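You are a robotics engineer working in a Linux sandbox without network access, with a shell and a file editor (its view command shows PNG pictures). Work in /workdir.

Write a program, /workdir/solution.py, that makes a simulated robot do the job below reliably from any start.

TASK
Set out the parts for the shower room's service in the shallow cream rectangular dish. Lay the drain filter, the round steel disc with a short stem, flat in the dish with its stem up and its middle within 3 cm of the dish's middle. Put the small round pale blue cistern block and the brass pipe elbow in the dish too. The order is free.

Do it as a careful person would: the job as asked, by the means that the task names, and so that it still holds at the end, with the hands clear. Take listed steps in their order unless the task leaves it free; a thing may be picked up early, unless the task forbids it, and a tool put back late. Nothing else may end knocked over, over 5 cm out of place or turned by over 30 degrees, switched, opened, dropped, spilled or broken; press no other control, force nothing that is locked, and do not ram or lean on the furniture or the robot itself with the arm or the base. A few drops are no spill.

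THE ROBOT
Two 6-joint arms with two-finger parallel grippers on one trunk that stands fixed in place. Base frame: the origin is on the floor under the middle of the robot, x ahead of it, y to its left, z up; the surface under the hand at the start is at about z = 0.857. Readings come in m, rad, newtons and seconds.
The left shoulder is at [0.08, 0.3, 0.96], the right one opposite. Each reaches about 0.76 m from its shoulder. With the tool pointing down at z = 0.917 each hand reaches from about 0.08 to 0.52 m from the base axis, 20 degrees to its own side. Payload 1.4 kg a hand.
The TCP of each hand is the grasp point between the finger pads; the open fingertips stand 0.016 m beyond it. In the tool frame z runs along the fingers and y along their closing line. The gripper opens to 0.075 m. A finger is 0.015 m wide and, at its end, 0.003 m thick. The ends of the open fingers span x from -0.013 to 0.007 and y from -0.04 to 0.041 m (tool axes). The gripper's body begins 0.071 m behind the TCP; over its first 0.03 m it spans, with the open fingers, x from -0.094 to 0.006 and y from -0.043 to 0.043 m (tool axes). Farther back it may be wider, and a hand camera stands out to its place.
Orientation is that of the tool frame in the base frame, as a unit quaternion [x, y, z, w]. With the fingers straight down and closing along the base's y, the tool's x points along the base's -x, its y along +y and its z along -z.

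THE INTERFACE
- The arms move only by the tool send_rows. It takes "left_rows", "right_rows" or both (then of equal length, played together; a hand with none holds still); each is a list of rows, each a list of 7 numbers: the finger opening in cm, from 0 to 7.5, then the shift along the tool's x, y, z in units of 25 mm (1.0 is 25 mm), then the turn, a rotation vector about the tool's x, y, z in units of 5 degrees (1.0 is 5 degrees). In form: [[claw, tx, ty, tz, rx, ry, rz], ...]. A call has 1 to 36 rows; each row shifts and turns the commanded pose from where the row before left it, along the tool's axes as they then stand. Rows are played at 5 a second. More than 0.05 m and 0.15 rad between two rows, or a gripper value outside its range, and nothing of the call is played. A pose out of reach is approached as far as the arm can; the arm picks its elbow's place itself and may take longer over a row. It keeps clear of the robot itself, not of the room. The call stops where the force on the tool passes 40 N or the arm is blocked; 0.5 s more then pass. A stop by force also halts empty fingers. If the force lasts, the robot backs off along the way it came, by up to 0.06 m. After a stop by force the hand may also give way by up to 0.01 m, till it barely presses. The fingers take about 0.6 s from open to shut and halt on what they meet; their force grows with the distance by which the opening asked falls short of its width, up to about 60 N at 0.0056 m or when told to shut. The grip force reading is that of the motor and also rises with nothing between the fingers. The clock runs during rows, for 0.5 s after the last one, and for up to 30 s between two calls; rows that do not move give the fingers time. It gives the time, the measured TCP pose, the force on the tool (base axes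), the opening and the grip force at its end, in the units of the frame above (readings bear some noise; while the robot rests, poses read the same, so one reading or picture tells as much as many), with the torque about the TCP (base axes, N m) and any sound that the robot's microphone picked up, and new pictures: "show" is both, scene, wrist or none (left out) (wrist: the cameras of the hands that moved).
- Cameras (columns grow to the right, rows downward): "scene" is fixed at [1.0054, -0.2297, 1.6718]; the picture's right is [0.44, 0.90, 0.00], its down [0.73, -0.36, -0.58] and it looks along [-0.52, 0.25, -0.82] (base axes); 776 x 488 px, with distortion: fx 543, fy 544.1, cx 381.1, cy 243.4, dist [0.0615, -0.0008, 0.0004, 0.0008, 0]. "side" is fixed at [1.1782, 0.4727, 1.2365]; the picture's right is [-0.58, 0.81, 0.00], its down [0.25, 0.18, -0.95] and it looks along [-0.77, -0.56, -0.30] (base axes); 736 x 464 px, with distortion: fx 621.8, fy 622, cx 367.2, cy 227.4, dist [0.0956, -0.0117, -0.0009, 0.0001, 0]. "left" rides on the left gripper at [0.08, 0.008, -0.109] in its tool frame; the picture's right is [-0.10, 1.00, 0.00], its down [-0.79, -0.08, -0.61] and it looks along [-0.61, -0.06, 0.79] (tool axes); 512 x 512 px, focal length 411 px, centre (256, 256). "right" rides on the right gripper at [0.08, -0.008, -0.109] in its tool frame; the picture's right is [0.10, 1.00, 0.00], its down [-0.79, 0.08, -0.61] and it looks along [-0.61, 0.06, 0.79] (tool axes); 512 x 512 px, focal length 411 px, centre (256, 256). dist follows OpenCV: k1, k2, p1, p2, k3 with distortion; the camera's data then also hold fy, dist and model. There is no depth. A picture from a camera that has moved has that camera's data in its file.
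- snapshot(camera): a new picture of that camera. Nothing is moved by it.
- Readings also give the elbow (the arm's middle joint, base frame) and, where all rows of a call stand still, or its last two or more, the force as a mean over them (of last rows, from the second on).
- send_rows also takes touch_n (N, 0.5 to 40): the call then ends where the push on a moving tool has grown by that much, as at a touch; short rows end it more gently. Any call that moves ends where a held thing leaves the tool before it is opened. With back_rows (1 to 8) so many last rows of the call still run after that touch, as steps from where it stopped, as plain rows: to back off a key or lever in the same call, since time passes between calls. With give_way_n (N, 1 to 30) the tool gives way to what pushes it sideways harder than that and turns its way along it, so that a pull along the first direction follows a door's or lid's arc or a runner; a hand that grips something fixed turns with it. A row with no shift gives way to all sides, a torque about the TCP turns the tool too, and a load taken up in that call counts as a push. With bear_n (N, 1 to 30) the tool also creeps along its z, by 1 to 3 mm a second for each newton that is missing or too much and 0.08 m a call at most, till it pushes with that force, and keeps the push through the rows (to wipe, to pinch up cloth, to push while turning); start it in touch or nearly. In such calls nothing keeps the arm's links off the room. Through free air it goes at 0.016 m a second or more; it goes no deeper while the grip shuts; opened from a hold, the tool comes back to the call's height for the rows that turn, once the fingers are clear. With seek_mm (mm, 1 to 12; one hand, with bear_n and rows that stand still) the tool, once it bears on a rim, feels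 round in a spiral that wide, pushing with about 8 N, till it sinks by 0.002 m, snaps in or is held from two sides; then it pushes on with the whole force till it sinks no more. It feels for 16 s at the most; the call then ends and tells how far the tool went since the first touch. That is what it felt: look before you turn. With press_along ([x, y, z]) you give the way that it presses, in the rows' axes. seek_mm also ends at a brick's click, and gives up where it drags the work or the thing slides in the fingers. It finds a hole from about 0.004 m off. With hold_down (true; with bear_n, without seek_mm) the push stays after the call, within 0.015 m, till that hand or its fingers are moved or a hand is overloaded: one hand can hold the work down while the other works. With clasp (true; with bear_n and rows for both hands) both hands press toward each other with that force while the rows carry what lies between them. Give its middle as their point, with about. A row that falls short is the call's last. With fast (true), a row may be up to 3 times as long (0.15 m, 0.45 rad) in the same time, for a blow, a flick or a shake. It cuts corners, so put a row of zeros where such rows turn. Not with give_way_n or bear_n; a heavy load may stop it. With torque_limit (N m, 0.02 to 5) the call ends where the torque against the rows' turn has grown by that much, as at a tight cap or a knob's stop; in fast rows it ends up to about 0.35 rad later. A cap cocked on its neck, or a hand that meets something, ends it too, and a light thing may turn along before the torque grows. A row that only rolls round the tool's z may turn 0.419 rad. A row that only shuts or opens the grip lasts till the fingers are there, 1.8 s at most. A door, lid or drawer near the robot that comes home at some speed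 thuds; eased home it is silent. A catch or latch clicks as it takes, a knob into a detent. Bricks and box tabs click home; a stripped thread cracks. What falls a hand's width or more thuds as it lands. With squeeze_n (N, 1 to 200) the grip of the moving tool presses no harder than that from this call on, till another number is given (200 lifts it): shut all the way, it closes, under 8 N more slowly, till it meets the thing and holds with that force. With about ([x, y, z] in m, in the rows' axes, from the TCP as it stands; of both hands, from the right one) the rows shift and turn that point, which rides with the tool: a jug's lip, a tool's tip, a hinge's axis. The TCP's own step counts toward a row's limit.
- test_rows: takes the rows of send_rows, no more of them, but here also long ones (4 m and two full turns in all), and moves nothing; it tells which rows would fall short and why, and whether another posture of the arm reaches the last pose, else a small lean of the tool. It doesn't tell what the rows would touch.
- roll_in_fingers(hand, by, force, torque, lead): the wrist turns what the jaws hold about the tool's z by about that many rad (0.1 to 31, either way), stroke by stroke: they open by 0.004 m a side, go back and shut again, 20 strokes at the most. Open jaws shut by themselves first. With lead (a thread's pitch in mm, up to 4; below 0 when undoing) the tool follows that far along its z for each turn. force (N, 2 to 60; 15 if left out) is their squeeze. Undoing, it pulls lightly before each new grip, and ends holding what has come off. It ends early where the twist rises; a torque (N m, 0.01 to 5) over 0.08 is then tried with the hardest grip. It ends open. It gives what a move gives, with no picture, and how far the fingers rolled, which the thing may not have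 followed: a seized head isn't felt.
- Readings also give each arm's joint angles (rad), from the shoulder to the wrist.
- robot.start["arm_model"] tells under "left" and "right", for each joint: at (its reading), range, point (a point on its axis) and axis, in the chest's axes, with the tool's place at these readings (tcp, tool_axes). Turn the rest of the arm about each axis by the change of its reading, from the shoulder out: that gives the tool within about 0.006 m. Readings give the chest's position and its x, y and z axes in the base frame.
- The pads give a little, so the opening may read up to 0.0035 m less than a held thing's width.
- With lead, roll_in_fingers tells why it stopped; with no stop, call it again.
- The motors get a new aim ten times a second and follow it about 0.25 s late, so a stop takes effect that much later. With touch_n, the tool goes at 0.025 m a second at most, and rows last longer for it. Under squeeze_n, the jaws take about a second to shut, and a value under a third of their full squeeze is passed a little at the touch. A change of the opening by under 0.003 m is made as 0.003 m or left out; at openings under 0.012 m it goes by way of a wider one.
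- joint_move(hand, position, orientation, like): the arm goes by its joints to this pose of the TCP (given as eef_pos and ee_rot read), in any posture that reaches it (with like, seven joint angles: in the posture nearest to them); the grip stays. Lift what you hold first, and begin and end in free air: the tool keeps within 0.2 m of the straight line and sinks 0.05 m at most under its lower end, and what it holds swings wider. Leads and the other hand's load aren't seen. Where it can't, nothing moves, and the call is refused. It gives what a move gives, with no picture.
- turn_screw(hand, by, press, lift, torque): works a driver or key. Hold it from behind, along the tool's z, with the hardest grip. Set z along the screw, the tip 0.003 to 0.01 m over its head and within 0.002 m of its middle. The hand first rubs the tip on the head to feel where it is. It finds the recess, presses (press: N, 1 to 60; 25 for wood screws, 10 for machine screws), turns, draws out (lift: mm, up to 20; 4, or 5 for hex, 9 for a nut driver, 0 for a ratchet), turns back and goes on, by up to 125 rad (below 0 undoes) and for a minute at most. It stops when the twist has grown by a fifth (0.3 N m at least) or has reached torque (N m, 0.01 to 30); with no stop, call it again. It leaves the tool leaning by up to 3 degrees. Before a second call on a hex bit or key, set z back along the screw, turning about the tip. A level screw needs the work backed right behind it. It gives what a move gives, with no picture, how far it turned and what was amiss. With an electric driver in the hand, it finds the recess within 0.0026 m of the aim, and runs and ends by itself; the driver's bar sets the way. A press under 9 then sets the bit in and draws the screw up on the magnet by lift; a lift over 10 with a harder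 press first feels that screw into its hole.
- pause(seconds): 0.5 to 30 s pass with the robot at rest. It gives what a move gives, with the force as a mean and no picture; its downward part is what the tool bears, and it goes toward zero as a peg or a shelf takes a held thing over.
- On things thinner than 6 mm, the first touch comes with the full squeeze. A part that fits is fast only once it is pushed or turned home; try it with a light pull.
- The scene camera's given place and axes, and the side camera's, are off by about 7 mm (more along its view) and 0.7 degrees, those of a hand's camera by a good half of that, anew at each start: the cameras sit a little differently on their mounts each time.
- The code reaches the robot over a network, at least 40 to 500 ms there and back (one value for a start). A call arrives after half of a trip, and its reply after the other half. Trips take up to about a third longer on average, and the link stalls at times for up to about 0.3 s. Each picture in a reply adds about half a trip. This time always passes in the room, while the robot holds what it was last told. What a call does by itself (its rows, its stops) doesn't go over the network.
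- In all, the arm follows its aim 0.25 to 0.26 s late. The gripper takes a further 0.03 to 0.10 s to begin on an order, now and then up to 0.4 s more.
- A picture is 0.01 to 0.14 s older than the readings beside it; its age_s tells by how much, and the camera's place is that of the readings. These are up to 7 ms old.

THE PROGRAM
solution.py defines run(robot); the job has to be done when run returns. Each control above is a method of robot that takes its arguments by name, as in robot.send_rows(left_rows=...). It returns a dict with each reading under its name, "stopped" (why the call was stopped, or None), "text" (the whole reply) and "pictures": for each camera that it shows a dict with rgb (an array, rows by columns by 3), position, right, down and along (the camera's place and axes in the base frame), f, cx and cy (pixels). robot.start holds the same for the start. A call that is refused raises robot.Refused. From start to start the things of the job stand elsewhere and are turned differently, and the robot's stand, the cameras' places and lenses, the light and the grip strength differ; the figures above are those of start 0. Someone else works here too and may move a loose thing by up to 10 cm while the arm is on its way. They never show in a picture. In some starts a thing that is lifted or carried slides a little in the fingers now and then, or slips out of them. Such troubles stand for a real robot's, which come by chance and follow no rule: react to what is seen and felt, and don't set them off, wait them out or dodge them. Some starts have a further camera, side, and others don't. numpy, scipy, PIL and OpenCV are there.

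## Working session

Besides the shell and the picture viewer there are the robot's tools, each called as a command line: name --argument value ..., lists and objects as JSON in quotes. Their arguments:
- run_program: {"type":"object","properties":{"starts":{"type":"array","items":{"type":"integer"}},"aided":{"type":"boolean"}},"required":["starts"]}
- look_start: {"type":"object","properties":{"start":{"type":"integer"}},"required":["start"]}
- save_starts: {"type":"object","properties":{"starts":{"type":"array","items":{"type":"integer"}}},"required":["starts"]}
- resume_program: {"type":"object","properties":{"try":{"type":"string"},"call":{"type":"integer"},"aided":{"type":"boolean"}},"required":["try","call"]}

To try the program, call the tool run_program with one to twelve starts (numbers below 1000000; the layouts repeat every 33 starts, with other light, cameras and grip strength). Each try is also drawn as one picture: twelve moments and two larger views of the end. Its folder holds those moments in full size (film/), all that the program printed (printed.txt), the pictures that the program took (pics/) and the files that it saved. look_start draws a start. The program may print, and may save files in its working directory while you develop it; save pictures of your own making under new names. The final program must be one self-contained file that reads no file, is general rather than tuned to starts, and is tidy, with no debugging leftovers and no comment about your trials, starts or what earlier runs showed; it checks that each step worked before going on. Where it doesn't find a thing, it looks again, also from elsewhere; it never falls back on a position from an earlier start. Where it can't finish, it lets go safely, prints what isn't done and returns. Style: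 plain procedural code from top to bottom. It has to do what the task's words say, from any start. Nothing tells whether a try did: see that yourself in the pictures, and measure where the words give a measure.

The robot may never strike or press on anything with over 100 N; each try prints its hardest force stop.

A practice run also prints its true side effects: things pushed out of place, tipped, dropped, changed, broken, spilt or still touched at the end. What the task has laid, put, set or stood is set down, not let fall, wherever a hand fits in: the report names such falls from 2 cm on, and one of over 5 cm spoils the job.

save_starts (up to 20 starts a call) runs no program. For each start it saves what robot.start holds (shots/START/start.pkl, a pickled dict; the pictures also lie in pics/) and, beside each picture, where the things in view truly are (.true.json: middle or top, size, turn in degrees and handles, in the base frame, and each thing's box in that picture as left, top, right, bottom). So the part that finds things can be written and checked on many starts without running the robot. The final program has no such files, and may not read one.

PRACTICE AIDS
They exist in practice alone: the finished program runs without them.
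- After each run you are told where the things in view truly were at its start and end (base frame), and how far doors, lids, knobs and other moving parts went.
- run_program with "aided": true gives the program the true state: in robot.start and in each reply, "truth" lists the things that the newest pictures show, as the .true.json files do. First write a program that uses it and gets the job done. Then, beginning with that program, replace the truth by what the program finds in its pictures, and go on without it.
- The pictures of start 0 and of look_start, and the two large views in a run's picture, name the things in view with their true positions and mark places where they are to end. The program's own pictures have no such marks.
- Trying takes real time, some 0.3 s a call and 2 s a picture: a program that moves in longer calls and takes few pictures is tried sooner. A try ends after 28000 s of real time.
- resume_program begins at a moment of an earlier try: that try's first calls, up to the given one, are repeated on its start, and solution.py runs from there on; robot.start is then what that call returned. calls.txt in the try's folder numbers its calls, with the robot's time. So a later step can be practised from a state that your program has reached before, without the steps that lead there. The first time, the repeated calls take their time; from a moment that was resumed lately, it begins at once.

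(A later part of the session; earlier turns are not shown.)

```bash
cd /workdir && mkdir -p tools view && cat > tools/summ.py <<'E'
import json,pickle,sys,glob,numpy as np
for s in sorted(int(p.split('/')[1]) for p in glob.glob('shots/*')):
    d=pickle.load(open(f'shots/{s}/start.pkl','rb'))
    t=json.load(open(f'shots/{s}/pics/000_scene.true.json'))['things']
    p=d['pictures']['scene']
    print(s,list(d['pictures']),p['position'],p['along'],p['f'],p['rgb'].shape,d['left_eef_pos'],d['right_eef_pos'],d['chest position'])
    for x in t:
        if any(k in x['name'] for k in ['drain','cream','cistern','elbow']) : print('    ',x)
    print('     others',[x['name'] for x in t if not any(k in x['name'] for k in ['drain','cream','cistern','elbow'])])
E
python3 tools/summ.py
cat > tools/mont.py <<'E'
import sys,cv2,numpy as np
def mont(ims,cols,size=None):
    if size is None: size=(ims[0].shape[1],ims[0].shape[0])
    ims=[cv2.resize(i,size,interpolation=cv2.INTER_AREA) for i in ims]
    while len(ims)%cols: ims.append(np.zeros_like(ims[0]))
    return np.vstack([np.hstack(ims[i:i+cols]) for i in range(0,len(ims),cols)])
if __name__=='__main__':
    out,cols,w,h=sys.argv[1],int(sys.argv[2]),int(sys.argv[3]),int(sys.argv[4])
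    ims=[]
    for f in sys.argv[5:]:
        i=cv2.imread(f); i=cv2.resize(i,(w,h),interpolation=cv2.INTER_AREA); cv2.putText(i,f[-40:],(4,14),0,0.45,(0,0,255),1); ims.append(i)
    cv2.imwrite(out,mont(ims,cols,(w,h)))
E
python3 tools/mont.py view/a.png 2 776 488 shots/{0,1,2,3,4,5}/pics/000_scene.png
```

```text
0 ['scene', 'right', 'left', 'side'] [ 1.0054 -0.2297  1.6718] [-0.5213  0.2523 -0.8152] 543.0 (488, 776, 3) [0.3983, 0.303, 0.8851] [0.3971, -0.3007, 0.8846] [0.0001, -0.0001, 0.9601]
     {'name': 'drain hair trap', 'centre': [0.662, 0.261, 0.872], 'size': [0.074, 0.074, 0.03], 'yaw': -14.0, 'tilt': 0, 'foot_top_z': [0.857, 0.887], 'box': [528, 257, 572, 292]}
     {'name': 'cream welcome tray', 'top': [0.623, 0.015, 0.862], 'size': [0.224, 0.134], 'yaw': 81.0}
     {'name': 'cistern block', 'centre': [0.736, -0.2, 0.869], 'size': [0.034, 0.034, 0.024], 'yaw': -92.0, 'tilt': 0, 'foot_top_z': [0.857, 0.881], 'box': [308, 411, 333, 440]}
     {'name': 'cream welcome tray', 'centre': [0.623, 0.015, 0.867], 'size': [0.24, 0.15, 0.02], 'yaw': 81.0, 'tilt': 0, 'foot_top_z': [0.857, 0.877], 'box': [336, 254, 499, 367]}
     {'name': 'brass elbow', 'centre': [0.494, -0.264, 0.868], 'size': [0.052, 0.049, 0.025], 'yaw': 107.0, 'tilt': 0, 'foot_top_z': [0.856, 0.881], 'box': [213, 295, 249, 318]}
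     others ['rechargeable cell', 'rechargeable cell', 'rechargeable cell', 'sewing things drawer', 'cell tray', 'flat key', 'plain soap round', 'spare soaps drawer', 'torch switch', 'wind-up torch']
1 ['scene', 'right', 'left', 'side'] [1.2661 0.0772 1.4738] [-0.8283 -0.0833 -0.554 ] 644.8 (488, 776, 3) [0.3972, 0.3027, 0.8847] [0.3969, -0.3012, 0.8841] [-0.0, 0.0, 0.96]
     {'name': 'drain hair trap', 'centre': [0.615, 0.297, 0.868], 'size': [0.074, 0.074, 0.03], 'yaw': 134.0, 'tilt': 0, 'foot_top_z': [0.853, 0.883], 'box': [566, 353, 623, 394]}
     {'name': 'cream welcome tray', 'top': [0.588, 0.046, 0.857], 'size': [0.224, 0.134], 'yaw': -174.0}
     {'name': 'cistern block', 'centre': [0.728, -0.095, 0.865], 'size': [0.034, 0.034, 0.024], 'yaw': -84.0, 'tilt': 0, 'foot_top_z': [0.853, 0.877], 'box': [273, 391, 302, 424]}
     {'name': 'cream welcome tray', 'centre': [0.588, 0.046, 0.863], 'size': [0.24, 0.15, 0.02], 'yaw': -174.0, 'tilt': 0, 'foot_top_z': [0.853, 0.873], 'box': [352, 284, 471, 409]}
     {'name': 'brass elbow', 'centre': [0.729, -0.244, 0.864], 'size': [0.052, 0.049, 0.025], 'yaw': 140.0, 'tilt': 0, 'foot_top_z': [0.852, 0.876], 'box': [146, 380, 193, 411]}
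     others ['plain soap round', 'spare soaps drawer', 'plain soap round', 'sewing things drawer', 'plain soap round', 'rechargeable cell', 'rechargeable cell', 'rechargeable cell', 'wind-up torch', 'travel bottle']
2 ['scene', 'right', 'left', 'side'] [ 1.3118 -0.0204  1.4309] [-0.8515  0.0699 -0.5196] 644.8 (488, 776, 3) [0.3975, 0.3006, 0.886] [0.3968, -0.3019, 0.8845] [0.0, -0.0001, 0.96]
     {'name': 'drain hair trap', 'centre': [0.701, 0.282, 0.876], 'size': [0.074, 0.074, 0.03], 'yaw': 70.0, 'tilt': 0, 'foot_top_z': [0.861, 0.891], 'box': [560, 341, 621, 382]}
     {'name': 'cream welcome tray', 'top': [0.66, -0.001, 0.866], 'size': [0.224, 0.134], 'yaw': 75.0}
     {'name': 'cistern block', 'centre': [0.751, -0.198, 0.873], 'size': [0.034, 0.034, 0.024], 'yaw': -14.0, 'tilt': 0, 'foot_top_z': [0.861, 0.885], 'box': [182, 392, 215, 428]}
     {'name': 'cream welcome tray', 'centre': [0.66, -0.001, 0.871], 'size': [0.24, 0.15, 0.02], 'yaw': 75.0, 'tilt': 0, 'foot_top_z': [0.861, 0.881], 'box': [259, 299, 463, 404]}
     {'name': 'brass elbow', 'centre': [0.597, -0.23, 0.872], 'size': [0.052, 0.049, 0.025], 'yaw': -147.0, 'tilt': 0, 'foot_top_z': [0.86, 0.885], 'box': [173, 311, 206, 346]}
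     others ['rechargeable cell', 'rechargeable cell', 'rechargeable cell', 'sewing things drawer', 'spare soaps drawer']
3 ['scene', 'right', 'left', 'side'] [ 0.9194 -0.3391  1.6455] [-0.4732  0.3513 -0.8079] 482.1 (488, 776, 3) [0.3969, 0.3031, 0.8853] [0.3978, -0.2992, 0.8842] [-0.0003, 0.0001, 0.9601]
     {'name': 'drain hair trap', 'centre': [0.624, 0.243, 0.875], 'size': [0.074, 0.074, 0.03], 'yaw': -112.0, 'tilt': 0, 'foot_top_z': [0.86, 0.89], 'box': [511, 221, 549, 251]}
     {'name': 'cream welcome tray', 'top': [0.567, 0.033, 0.865], 'size': [0.224, 0.134], 'yaw': 105.0}
     {'name': 'cistern block', 'centre': [0.726, -0.206, 0.872], 'size': [0.034, 0.034, 0.024], 'yaw': 154.0, 'tilt': 0, 'foot_top_z': [0.86, 0.884], 'box': [368, 396, 389, 422]}
     {'name': 'cream welcome tray', 'centre': [0.567, 0.033, 0.87], 'size': [0.24, 0.15, 0.02], 'yaw': 105.0, 'tilt': 0, 'foot_top_z': [0.86, 0.88], 'box': [364, 208, 496, 332]}
     {'name': 'brass elbow', 'centre': [0.564, -0.268, 0.871], 'size': [0.052, 0.049, 0.025], 'yaw': -34.0, 'tilt': 0, 'foot_top_z': [0.859, 0.884], 'box': [280, 339, 308, 366]}
     others ['plain soap round', 'plain soap round', 'plain soap round', 'travel bottle', 'rechargeable cell', 'rechargeable cell', 'spare soaps drawer', 'travel bottle cap', 'spare cells drawer', 'rechargeable cell', 'travel bottle']
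4 ['scene', 'right', 'left', 'side'] [-0.0781 -1.1951  1.8385] [ 0.3767  0.6441 -0.6658] 644.8 (488, 776, 3) [0.3968, 0.2981, 0.8857] [0.3059, -0.2975, 0.8844] [0.0001, -0.0001, 0.9601]
     {'name': 'drain hair trap', 'centre': [0.599, -0.231, 0.883], 'size': [0.074, 0.074, 0.03], 'yaw': 134.0, 'tilt': 0, 'foot_top_z': [0.868, 0.898], 'box': [399, 201, 430, 222]}
     {'name': 'cream welcome tray', 'top': [0.559, -0.419, 0.872], 'size': [0.224, 0.134], 'yaw': -30.0}
     {'name': 'cistern block', 'centre': [0.463, -0.631, 0.88], 'size': [0.034, 0.034, 0.024], 'yaw': 118.0, 'tilt': 0, 'foot_top_z': [0.868, 0.892], 'box': [461, 337, 480, 358]}
     {'name': 'cream welcome tray', 'centre': [0.559, -0.419, 0.878], 'size': [0.24, 0.15, 0.02], 'yaw': -30.0, 'tilt': 0, 'foot_top_z': [0.868, 0.888], 'box': [391, 236, 508, 290]}
     {'name': 'brass elbow', 'centre': [0.3, -0.595, 0.879], 'size': [0.052, 0.049, 0.025], 'yaw': 15.0, 'tilt': 0, 'foot_top_z': [0.867, 0.892], 'box': [371, 356, 402, 377]}
     others ['spare soaps drawer', 'card stand', 'plain soap round']
5 ['scene', 'right', 'left', 'side'] [0.2823 0.4665 1.688 ] [ 0.303  -0.5088 -0.8058] 463.1 (488, 776, 3) [0.397, 0.2978, 0.8859] [0.3981, -0.3004, 0.8844] [0.0002, 0.0001, 0.96]
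     {'name': 'drain hair trap', 'centre': [0.709, 0.294, 0.871], 'size': [0.074, 0.074, 0.03], 'yaw': 29.0, 'tilt': 0, 'foot_top_z': [0.856, 0.886], 'box': [215, 338, 256, 376]}
     {'name': 'cream welcome tray', 'top': [0.605, -0.024, 0.86], 'size': [0.224, 0.134], 'yaw': 11.0}
     {'name': 'cistern block', 'centre': [0.698, -0.253, 0.868], 'size': [0.034, 0.034, 0.024], 'yaw': 65.0, 'tilt': 0, 'foot_top_z': [0.856, 0.88], 'box': [380, 168, 394, 184]}
     {'name': 'cream welcome tray', 'centre': [0.605, -0.024, 0.866], 'size': [0.24, 0.15, 0.02], 'yaw': 11.0, 'tilt': 0, 'foot_top_z': [0.856, 0.876], 'box': [307, 216, 433, 302]}
     {'name': 'brass elbow', 'centre': [0.552, -0.342, 0.867], 'size': [0.052, 0.049, 0.025], 'yaw': 74.0, 'tilt': 0, 'foot_top_z': [0.855, 0.879], 'box': [445, 170, 468, 185]}
     others ['rechargeable cell', 'rechargeable cell', 'rechargeable cell', 'sewing things drawer', 'cell tray', 'flat key', 'spare soaps drawer', 'plain soap round', 'wind-up torch', 'bamboo toothbrush', 'torch crank']
6 ['scene', 'right', 'left', 'side'] [ 1.0036 -0.47    1.4991] [-0.574   0.5262 -0.6274] 547.6 (488, 776, 3) [0.3994, 0.3014, 0.8846] [0.3968, -0.2998, 0.8833] [-0.0001, 0.0001, 0.9599]
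     {'name': 'drain hair trap', 'centre': [0.579, 0.289, 0.871], 'size': [0.074, 0.074, 0.03], 'yaw': 175.0, 'tilt': 0, 'foot_top_z': [0.856, 0.886], 'box': [506, 218, 545, 243]}
     {'name': 'cream welcome tray', 'top': [0.6, 0.05, 0.86], 'size': [0.224, 0.134], 'yaw': -52.0}
     {'name': 'cistern block', 'centre': [0.746, -0.125, 0.868], 'size': [0.034, 0.034, 0.024], 'yaw': -118.0, 'tilt': 0, 'foot_top_z': [0.856, 0.88], 'box': [431, 396, 457, 427]}
     {'name': 'cream welcome tray', 'centre': [0.6, 0.05, 0.866], 'size': [0.24, 0.15, 0.02], 'yaw': -52.0, 'tilt': 0, 'foot_top_z': [0.856, 0.876], 'box': [395, 240, 496, 357]}
     {'name': 'brass elbow', 'centre': [0.584, -0.177, 0.867], 'size': [0.052, 0.049, 0.025], 'yaw': -139.0, 'tilt': 0, 'foot_top_z': [0.855, 0.879], 'box': [321, 346, 350, 377]}
     others ['plain soap round', 'spare soaps drawer', 'plain soap round', 'plain soap round', 'sewing things drawer', 'travel bottle', 'travel bottle cap', 'rechargeable cell', 'rechargeable cell', 'rechargeable cell']
7 ['scene', 'right', 'left', 'side'] [0.5328 0.7967 1.6766] [-0.0605 -0.728  -0.6829] 644.1 (488, 776, 3) [0.3332, 0.5292, 0.887] [0.3972, -0.2997, 0.8841] [-0.0, 0.0, 0.96]
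     {'name': 'drain hair trap', 'centre': [0.52, 0.302, 0.882], 'size': [0.074, 0.074, 0.03], 'yaw': -94.0, 'tilt': 0, 'foot_top_z': [0.867, 0.897], 'box': [330, 398, 383, 445]}
     {'name': 'cream welcome tray', 'top': [0.653, 0.014, 0.871], 'size': [0.224, 0.134], 'yaw': 160.0}
     {'name': 'cistern block', 'centre': [0.764, -0.199, 0.879], 'size': [0.034, 0.034, 0.024], 'yaw': -176.0, 'tilt': 0, 'foot_top_z': [0.867, 0.891], 'box': [206, 189, 226, 209]}
     {'name': 'cream welcome tray', 'centre': [0.653, 0.014, 0.877], 'size': [0.24, 0.15, 0.02], 'yaw': 160.0, 'tilt': 0, 'foot_top_z': [0.867, 0.887], 'box': [186, 232, 347, 323]}
     {'name': 'brass elbow', 'centre': [0.622, -0.179, 0.878], 'size': [0.052, 0.049, 0.025], 'yaw': 140.0, 'tilt': 0, 'foot_top_z': [0.865, 0.89], 'box': [282, 190, 302, 214]}
     others ['spare cells drawer', 'sewing things drawer', 'alarm test key', 'smoke alarm', 'torch switch', 'wind-up torch', 'rechargeable cell', 'rechargeable cell']
8 ['scene', 'right', 'left', 'side'] [1.093  0.0702 1.6351] [-0.6441 -0.0811 -0.7606] 579.4 (488, 776, 3) [0.399, 0.3027, 0.8855] [0.3964, -0.3006, 0.8843] [0.0002, 0.0, 0.9599]
     {'name': 'drain hair trap', 'centre': [0.585, 0.242, 0.877], 'size': [0.074, 0.074, 0.03], 'yaw': -121.0, 'tilt': 0, 'foot_top_z': [0.862, 0.892], 'box': [507, 321, 555, 362]}
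     {'name': 'cream welcome tray', 'top': [0.661, -0.003, 0.866], 'size': [0.224, 0.134], 'yaw': 14.0}
     {'name': 'cistern block', 'centre': [0.76, -0.181, 0.874], 'size': [0.034, 0.034, 0.024], 'yaw': -153.0, 'tilt': 0, 'foot_top_z': [0.862, 0.886], 'box': [221, 397, 248, 426]}
     {'name': 'cream welcome tray', 'centre': [0.661, -0.003, 0.872], 'size': [0.24, 0.15, 0.02], 'yaw': 14.0, 'tilt': 0, 'foot_top_z': [0.862, 0.882], 'box': [315, 292, 431, 449]}
     {'name': 'brass elbow', 'centre': [0.552, -0.214, 0.873], 'size': [0.052, 0.049, 0.025], 'yaw': 175.0, 'tilt': 0, 'foot_top_z': [0.861, 0.886], 'box': [234, 276, 268, 302]}
     others ['plain soap round', 'plain soap round', 'plain soap round', 'spare soaps drawer', 'travel bottle', 'travel bottle cap', 'spare cells drawer', 'sewing things drawer', 'travel bottle']
9 ['scene', 'right', 'left', 'side'] [ 0.3923 -0.6396  1.5871] [ 0.1905  0.8064 -0.5598] 644.8 (488, 776, 3) [0.2606, 0.594, 0.8833] [0.3978, -0.3031, 0.884] [-0.0001, 0.0, 0.9601]
     {'name': 'drain hair trap', 'centre': [0.633, 0.54, 0.884], 'size': [0.074, 0.074, 0.03], 'yaw': -165.0, 'tilt': 0, 'foot_top_z': [0.869, 0.899], 'box': [353, 194, 388, 216]}
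     {'name': 'cream welcome tray', 'top': [0.612, 0.21, 0.873], 'size': [0.224, 0.134], 'yaw': 109.0}
     {'name': 'cistern block', 'centre': [0.748, 0.026, 0.881], 'size': [0.034, 0.034, 0.024], 'yaw': -81.0, 'tilt': 0, 'foot_top_z': [0.869, 0.893], 'box': [504, 346, 528, 371]}
     {'name': 'cream welcome tray', 'centre': [0.612, 0.21, 0.879], 'size': [0.24, 0.15, 0.02], 'yaw': 109.0, 'tilt': 0, 'foot_top_z': [0.869, 0.889], 'box': [330, 250, 475, 358]}
     {'name': 'brass elbow', 'centre': [0.673, -0.078, 0.88], 'size': [0.052, 0.049, 0.025], 'yaw': -101.0, 'tilt': 0, 'foot_top_z': [0.868, 0.892], 'box': [481, 404, 512, 437]}
     others ['sewing things drawer']
10 ['scene', 'right', 'left', 'side'] [ 0.8279 -0.6865  1.7259] [-0.3769  0.4285 -0.8212] 612.9 (488, 776, 3) [0.3937, 0.3023, 0.8913] [0.3987, -0.2994, 0.8863] [-0.0, 0.0002, 0.9599]
     {'name': 'drain hair trap', 'centre': [0.691, -0.139, 0.88], 'size': [0.074, 0.074, 0.03], 'yaw': -121.0, 'tilt': 0, 'foot_top_z': [0.865, 0.895], 'box': [525, 273, 572, 314]}
     {'name': 'cream welcome tray', 'top': [0.539, -0.378, 0.87], 'size': [0.224, 0.134], 'yaw': 46.0}
     {'name': 'cistern block', 'centre': [0.47, -0.61, 0.877], 'size': [0.034, 0.034, 0.024], 'yaw': -73.0, 'tilt': 0, 'foot_top_z': [0.865, 0.889], 'box': [217, 406, 245, 435]}
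     {'name': 'cream welcome tray', 'centre': [0.539, -0.378, 0.875], 'size': [0.24, 0.15, 0.02], 'yaw': 46.0, 'tilt': 0, 'foot_top_z': [0.865, 0.885], 'box': [298, 286, 463, 390]}
     {'name': 'brass elbow', 'centre': [0.343, -0.505, 0.876], 'size': [0.052, 0.049, 0.025], 'yaw': 131.0, 'tilt': 0, 'foot_top_z': [0.864, 0.889], 'box': [212, 302, 244, 332]}
     others ['spare soaps drawer', 'plain soap round', 'card stand', 'plain soap round', 'plain soap round', 'door keys drawer', 'cell tester', 'rechargeable cell', 'cell test key']
11 ['scene', 'right', 'left', 'side'] [-0.0084  1.0197  1.6986] [ 0.2676 -0.5988 -0.7549] 558.4 (488, 776, 3) [0.3966, 0.301, 0.885] [0.3967, -0.3007, 0.8838] [0.0001, -0.0, 0.9601]
     {'name': 'drain hair trap', 'centre': [0.102, 0.677, 0.874], 'size': [0.074, 0.074, 0.03], 'yaw': -71.0, 'tilt': 0, 'foot_top_z': [0.859, 0.889], 'box': [392, 400, 439, 447]}
     {'name': 'cream welcome tray', 'top': [0.352, 0.495, 0.864], 'size': [0.224, 0.134], 'yaw': 66.0}
     {'name': 'cistern block', 'centre': [0.583, 0.465, 0.871], 'size': [0.034, 0.034, 0.024], 'yaw': -139.0, 'tilt': 0, 'foot_top_z': [0.859, 0.883], 'box': [225, 225, 244, 243]}
     {'name': 'cream welcome tray', 'centre': [0.352, 0.495, 0.869], 'size': [0.24, 0.15, 0.02], 'yaw': 66.0, 'tilt': 0, 'foot_top_z': [0.859, 0.879], 'box': [254, 227, 399, 344]}
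     {'name': 'brass elbow', 'centre': [0.612, 0.359, 0.87], 'size': [0.052, 0.049, 0.025], 'yaw': 91.0, 'tilt': 0, 'foot_top_z': [0.858, 0.883], 'box': [238, 188, 265, 207]}
     others ['rechargeable cell', 'rechargeable cell', 'card stand', 'cell tester', 'rechargeable cell', 'cell test key', 'cell tray', 'plain soap round', 'rechargeable cell', 'rechargeable cell', 'rechargeable cell']
12 ['scene', 'right', 'left', 'side'] [1.0164 0.211  1.663 ] [-0.5954 -0.2578 -0.7609] 626.6 (488, 776, 3) [0.3974, 0.3008, 0.8851] [0.3985, -0.2993, 0.8842] [-0.0001, -0.0001, 0.96]
     {'name': 'drain hair trap', 'centre': [0.58, 0.268, 0.879], 'size': [0.074, 0.074, 0.03], 'yaw': 13.0, 'tilt': 0, 'foot_top_z': [0.864, 0.894], 'box': [522, 373, 578, 424]}
     {'name': 'cream welcome tray', 'top': [0.602, 0.111, 0.868], 'size': [0.224, 0.134], 'yaw': -171.0}
     {'name': 'cistern block', 'centre': [0.728, -0.198, 0.876], 'size': [0.034, 0.034, 0.024], 'yaw': -178.0, 'tilt': 0, 'foot_top_z': [0.864, 0.888], 'box': [184, 348, 212, 376]}
     {'name': 'cream welcome tray', 'centre': [0.602, 0.111, 0.874], 'size': [0.24, 0.15, 0.02], 'yaw': -171.0, 'tilt': 0, 'foot_top_z': [0.864, 0.884], 'box': [363, 286, 501, 463]}
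     {'name': 'brass elbow', 'centre': [0.562, -0.233, 0.875], 'size': [0.052, 0.049, 0.025], 'yaw': -87.0, 'tilt': 0, 'foot_top_z': [0.863, 0.888], 'box': [224, 254, 251, 285]}
     others ['sewing things drawer', 'rechargeable cell', 'rechargeable cell', 'rechargeable cell', 'plain soap round', 'spare soaps drawer', 'plain soap round', 'plain soap round', 'cell tray', 'flat key']
13 ['scene', 'right', 'left', 'side'] [ 0.5375 -0.5906  1.6262] [ 0.0021  0.6509 -0.7592] 456.9 (488, 776, 3) [0.3969, 0.2978, 0.886] [0.3979, -0.3011, 0.8848] [-0.0001, 0.0, 0.96]
     {'name': 'drain hair trap', 'centre': [0.601, 0.287, 0.867], 'size': [0.074, 0.074, 0.03], 'yaw': 16.0, 'tilt': 0, 'foot_top_z': [0.852, 0.882], 'box': [393, 174, 423, 194]}
     {'name': 'cream welcome tray', 'top': [0.57, -0.027, 0.856], 'size': [0.224, 0.134], 'yaw': 176.0}
     {'name': 'cistern block', 'centre': [0.72, -0.182, 0.864], 'size': [0.034, 0.034, 0.024], 'yaw': 112.0, 'tilt': 0, 'foot_top_z': [0.852, 0.876], 'box': [471, 340, 492, 362]}
     {'name': 'cream welcome tray', 'centre': [0.57, -0.027, 0.862], 'size': [0.24, 0.15, 0.02], 'yaw': 176.0, 'tilt': 0, 'foot_top_z': [0.852, 0.872], 'box': [335, 248, 458, 318]}
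     {'name': 'brass elbow', 'centre': [0.644, -0.311, 0.863], 'size': [0.052, 0.049, 0.025], 'yaw': 94.0, 'tilt': 0, 'foot_top_z': [0.85, 0.875], 'box': [432, 408, 458, 438]}
     others ['rechargeable cell', 'rechargeable cell', 'rechargeable cell', 'sewing things drawer', 'cell tray', 'plain soap round', 'spare soaps drawer', 'plain soap round', 'plain soap round']
14 ['scene', 'right', 'left', 'side'] [ 0.934  -0.6309  1.4997] [-0.4394  0.6504 -0.6196] 537.9 (488, 776, 3) [0.3976, 0.3014, 0.885] [0.3992, -0.2994, 0.8843] [-0.0, -0.0002, 0.9601]
     {'name': 'drain hair trap', 'centre': [0.671, 0.244, 0.881], 'size': [0.074, 0.074, 0.03], 'yaw': 22.0, 'tilt': 0, 'foot_top_z': [0.866, 0.896], 'box': [490, 211, 528, 235]}
     {'name': 'cream welcome tray', 'top': [0.656, -0.029, 0.871], 'size': [0.224, 0.134], 'yaw': -1.0}
     {'name': 'cistern block', 'centre': [0.717, -0.229, 0.878], 'size': [0.034, 0.034, 0.024], 'yaw': 121.0, 'tilt': 0, 'foot_top_z': [0.866, 0.89], 'box': [396, 383, 421, 413]}
     {'name': 'cream welcome tray', 'centre': [0.656, -0.029, 0.876], 'size': [0.24, 0.15, 0.02], 'yaw': -1.0, 'tilt': 0, 'foot_top_z': [0.866, 0.886], 'box': [356, 247, 523, 358]}
     {'name': 'brass elbow', 'centre': [0.636, -0.304, 0.877], 'size': [0.052, 0.049, 0.025], 'yaw': 141.0, 'tilt': 0, 'foot_top_z': [0.865, 0.89], 'box': [311, 392, 342, 431]}
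     others ['plain soap round', 'sewing things drawer', 'rechargeable cell', 'rechargeable cell', 'rechargeable cell', 'spare soaps drawer', 'plain soap round', 'plain soap round', 'cell tray', 'flat key', 'travel bottle']
15 ['scene', 'right', 'left', 'side'] [0.6659 0.4448 1.7125] [-0.153  -0.5232 -0.8383] 538.5 (488, 776, 3) [0.3987, 0.2997, 0.8856] [0.3982, -0.2994, 0.8843] [0.0001, 0.0001, 0.96]
     {'name': 'drain hair trap', 'centre': [0.646, 0.197, 0.875], 'size': [0.074, 0.074, 0.03], 'yaw': 43.0, 'tilt': 0, 'foot_top_z': [0.86, 0.89], 'box': [326, 387, 374, 436]}
     {'name': 'cream welcome tray', 'top': [0.575, 0.03, 0.864], 'size': [0.224, 0.134], 'yaw': 174.0}
     {'name': 'cistern block', 'centre': [0.707, -0.283, 0.872], 'size': [0.034, 0.034, 0.024], 'yaw': 29.0, 'tilt': 0, 'foot_top_z': [0.86, 0.884], 'box': [249, 175, 269, 195]}
     {'name': 'cream welcome tray', 'centre': [0.575, 0.03, 0.87], 'size': [0.24, 0.15, 0.02], 'yaw': 174.0, 'tilt': 0, 'foot_top_z': [0.86, 0.88], 'box': [291, 255, 443, 357]}
     {'name': 'brass elbow', 'centre': [0.555, -0.106, 0.871], 'size': [0.052, 0.049, 0.025], 'yaw': -55.0, 'tilt': 0, 'foot_top_z': [0.859, 0.883], 'box': [343, 224, 364, 252]}
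     others ['rechargeable cell', 'rechargeable cell', 'rechargeable cell', 'sewing things drawer', 'cell tray', 'plain soap round', 'flat key']
16 ['scene', 'right', 'left', 'side'] [1.3585 0.8596 1.666 ] [-0.6841 -0.5314 -0.4996] 644.8 (488, 776, 3) [0.3101, 0.5534, 0.8876] [0.3973, -0.2997, 0.8845] [-0.0, -0.0002, 0.9602]
     {'name': 'drain hair trap', 'centre': [0.545, 0.311, 0.874], 'size': [0.074, 0.074, 0.03], 'yaw': -179.0, 'tilt': 0, 'foot_top_z': [0.859, 0.889], 'box': [405, 341, 444, 368]}
     {'name': 'cream welcome tray', 'top': [0.623, 0.082, 0.863], 'size': [0.224, 0.134], 'yaw': 84.0}
     {'name': 'cistern block', 'centre': [0.711, -0.123, 0.871], 'size': [0.034, 0.034, 0.024], 'yaw': -77.0, 'tilt': 0, 'foot_top_z': [0.859, 0.883], 'box': [199, 300, 217, 318]}
     {'name': 'cream welcome tray', 'centre': [0.623, 0.082, 0.869], 'size': [0.24, 0.15, 0.02], 'yaw': 84.0, 'tilt': 0, 'foot_top_z': [0.859, 0.879], 'box': [245, 285, 375, 373]}
     {'name': 'brass elbow', 'centre': [0.629, -0.093, 0.87], 'size': [0.052, 0.049, 0.025], 'yaw': -146.0, 'tilt': 0, 'foot_top_z': [0.858, 0.882], 'box': [235, 287, 260, 306]}
     others ['sewing things drawer', 'rechargeable cell', 'torch switch', 'wind-up torch', 'rechargeable cell', 'rechargeable cell', 'spare cells drawer', 'torch crank', 'flat key', 'alarm test key', 'cell tray']
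17 ['scene', 'right', 'left', 'side'] [0.8907 0.4604 1.6432] [-0.3732 -0.5297 -0.7616] 510.9 (488, 776, 3) [0.3985, 0.301, 0.8855] [0.3971, -0.2993, 0.8841] [0.0001, -0.0001, 0.96]
     {'name': 'drain hair trap', 'centre': [0.615, 0.292, 0.876], 'size': [0.074, 0.074, 0.03], 'yaw': 108.0, 'tilt': 0, 'foot_top_z': [0.861, 0.891], 'box': [439, 395, 487, 443]}
     {'name': 'cream welcome tray', 'top': [0.6, 0.087, 0.865], 'size': [0.224, 0.134], 'yaw': -150.0}
     {'name': 'cistern block', 'centre': [0.721, -0.154, 0.873], 'size': [0.034, 0.034, 0.024], 'yaw': -57.0, 'tilt': 0, 'foot_top_z': [0.861, 0.885], 'box': [256, 251, 276, 271]}
     {'name': 'cream welcome tray', 'centre': [0.6, 0.087, 0.871], 'size': [0.24, 0.15, 0.02], 'yaw': -150.0, 'tilt': 0, 'foot_top_z': [0.861, 0.881], 'box': [323, 254, 452, 393]}
     {'name': 'brass elbow', 'centre': [0.617, -0.275, 0.872], 'size': [0.052, 0.049, 0.025], 'yaw': 58.0, 'tilt': 0, 'foot_top_z': [0.859, 0.884], 'box': [273, 192, 294, 211]}
     others ['sewing things drawer', 'rechargeable cell', 'rechargeable cell', 'rechargeable cell', 'torch switch', 'wind-up torch', 'spare soaps drawer', 'flat key', 'torch crank', 'cell tray', 'bamboo toothbrush']
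18 ['scene', 'right', 'left', 'side'] [ 1.0732 -0.3531  1.6067] [-0.5722  0.4261 -0.7007] 619.4 (488, 776, 3) [0.3964, 0.3027, 0.8851] [0.3974, -0.2993, 0.8843] [0.0001, 0.0, 0.9601]
     {'name': 'drain hair trap', 'centre': [0.654, 0.281, 0.875], 'size': [0.074, 0.074, 0.03], 'yaw': -145.0, 'tilt': 0, 'foot_top_z': [0.86, 0.89], 'box': [528, 251, 574, 285]}
     {'name': 'cream welcome tray', 'top': [0.603, 0.062, 0.865], 'size': [0.224, 0.134], 'yaw': -9.0}
     {'name': 'cistern block', 'centre': [0.788, -0.029, 0.872], 'size': [0.034, 0.034, 0.024], 'yaw': 21.0, 'tilt': 0, 'foot_top_z': [0.86, 0.884], 'box': [451, 408, 477, 441]}
     {'name': 'cream welcome tray', 'centre': [0.603, 0.062, 0.87], 'size': [0.24, 0.15, 0.02], 'yaw': -9.0, 'tilt': 0, 'foot_top_z': [0.86, 0.88], 'box': [355, 239, 512, 383]}
     {'name': 'brass elbow', 'centre': [0.615, -0.131, 0.871], 'size': [0.052, 0.049, 0.025], 'yaw': 168.0, 'tilt': 0, 'foot_top_z': [0.859, 0.884], 'box': [311, 355, 340, 392]}
     others ['spare soaps drawer', 'sewing things drawer', 'plain soap round', 'plain soap round', 'plain soap round']
19 ['scene', 'right', 'left', 'side'] [-0.4216  0.9005  1.9441] [ 0.5214 -0.4236 -0.7408] 644.8 (488, 776, 3) [0.3966, 0.3028, 0.8847] [0.3946, -0.3026, 0.8842] [-0.0, -0.0, 0.96]
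     {'name': 'drain hair trap', 'centre': [0.186, 0.603, 0.868], 'size': [0.074, 0.074, 0.03], 'yaw': -145.0, 'tilt': 0, 'foot_top_z': [0.853, 0.883], 'box': [283, 347, 322, 382]}
     {'name': 'cream welcome tray', 'top': [0.411, 0.576, 0.858], 'size': [0.224, 0.134], 'yaw': 140.0}
     {'name': 'cistern block', 'centre': [0.606, 0.459, 0.865], 'size': [0.034, 0.034, 0.024], 'yaw': -167.0, 'tilt': 0, 'foot_top_z': [0.853, 0.877], 'box': [242, 197, 257, 214]}
     {'name': 'cream welcome tray', 'centre': [0.411, 0.576, 0.863], 'size': [0.24, 0.15, 0.02], 'yaw': 140.0, 'tilt': 0, 'foot_top_z': [0.853, 0.873], 'box': [204, 236, 293, 332]}
     {'name': 'brass elbow', 'centre': [0.457, 0.329, 0.864], 'size': [0.052, 0.049, 0.025], 'yaw': 16.0, 'tilt': 0, 'foot_top_z': [0.852, 0.877], 'box': [322, 211, 339, 227]}
     others ['spare soaps drawer', 'rechargeable cell', 'rechargeable cell', 'rechargeable cell', 'cell tester', 'card stand', 'cell tray', 'cell test key', 'rechargeable cell', 'plain soap round', 'rechargeable cell']
```

View /workdir/view/a.png

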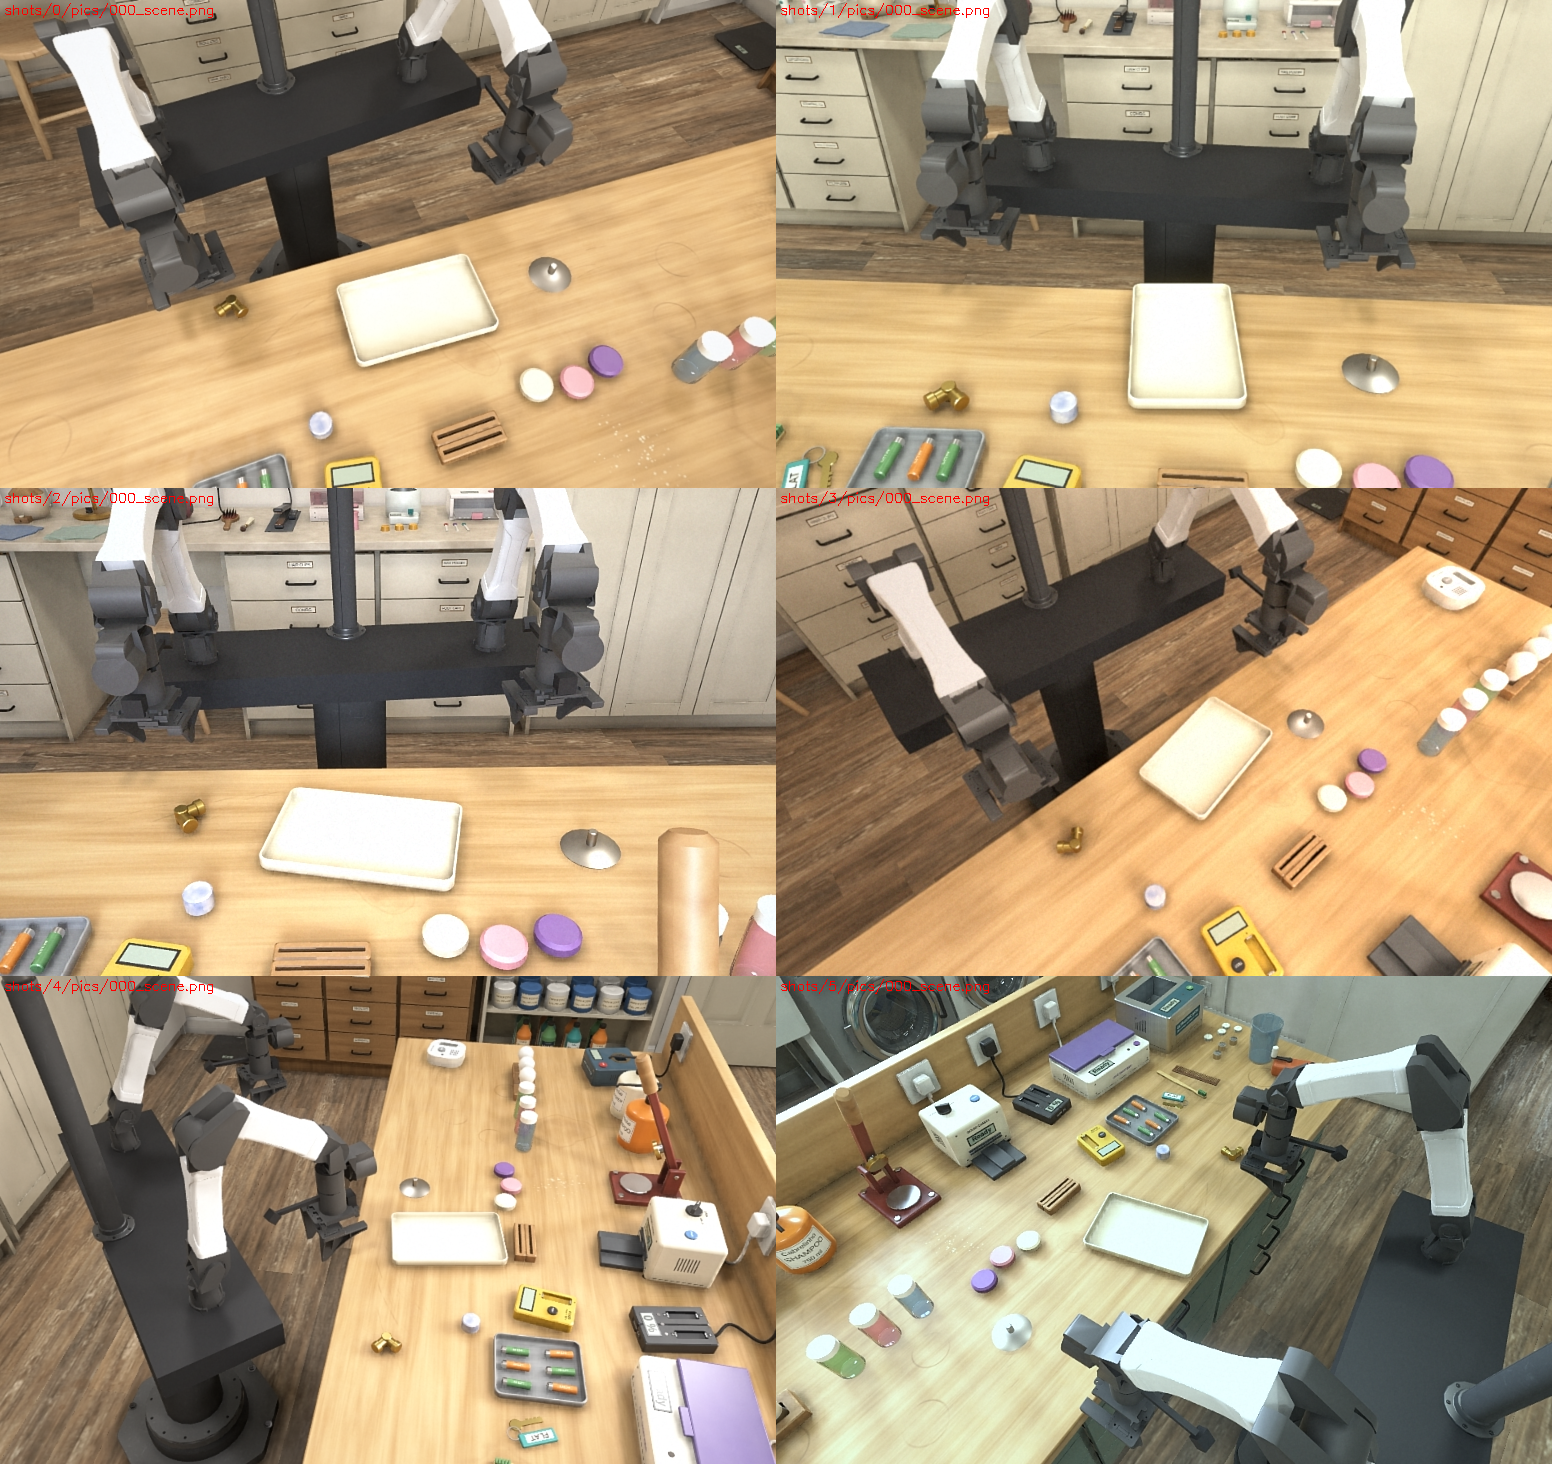

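```bash
cd /workdir && python3 tools/mont.py view/a.png 2 776 488 shots/{7,9,10,11,13,19}/pics/000_scene.png; python3 tools/mont.py view/b.png 3 552 348 shots/{1,2,3,4,5,6,7,9,10,11,13,19}/pics/000_side.png
```

```text
(no output)
```

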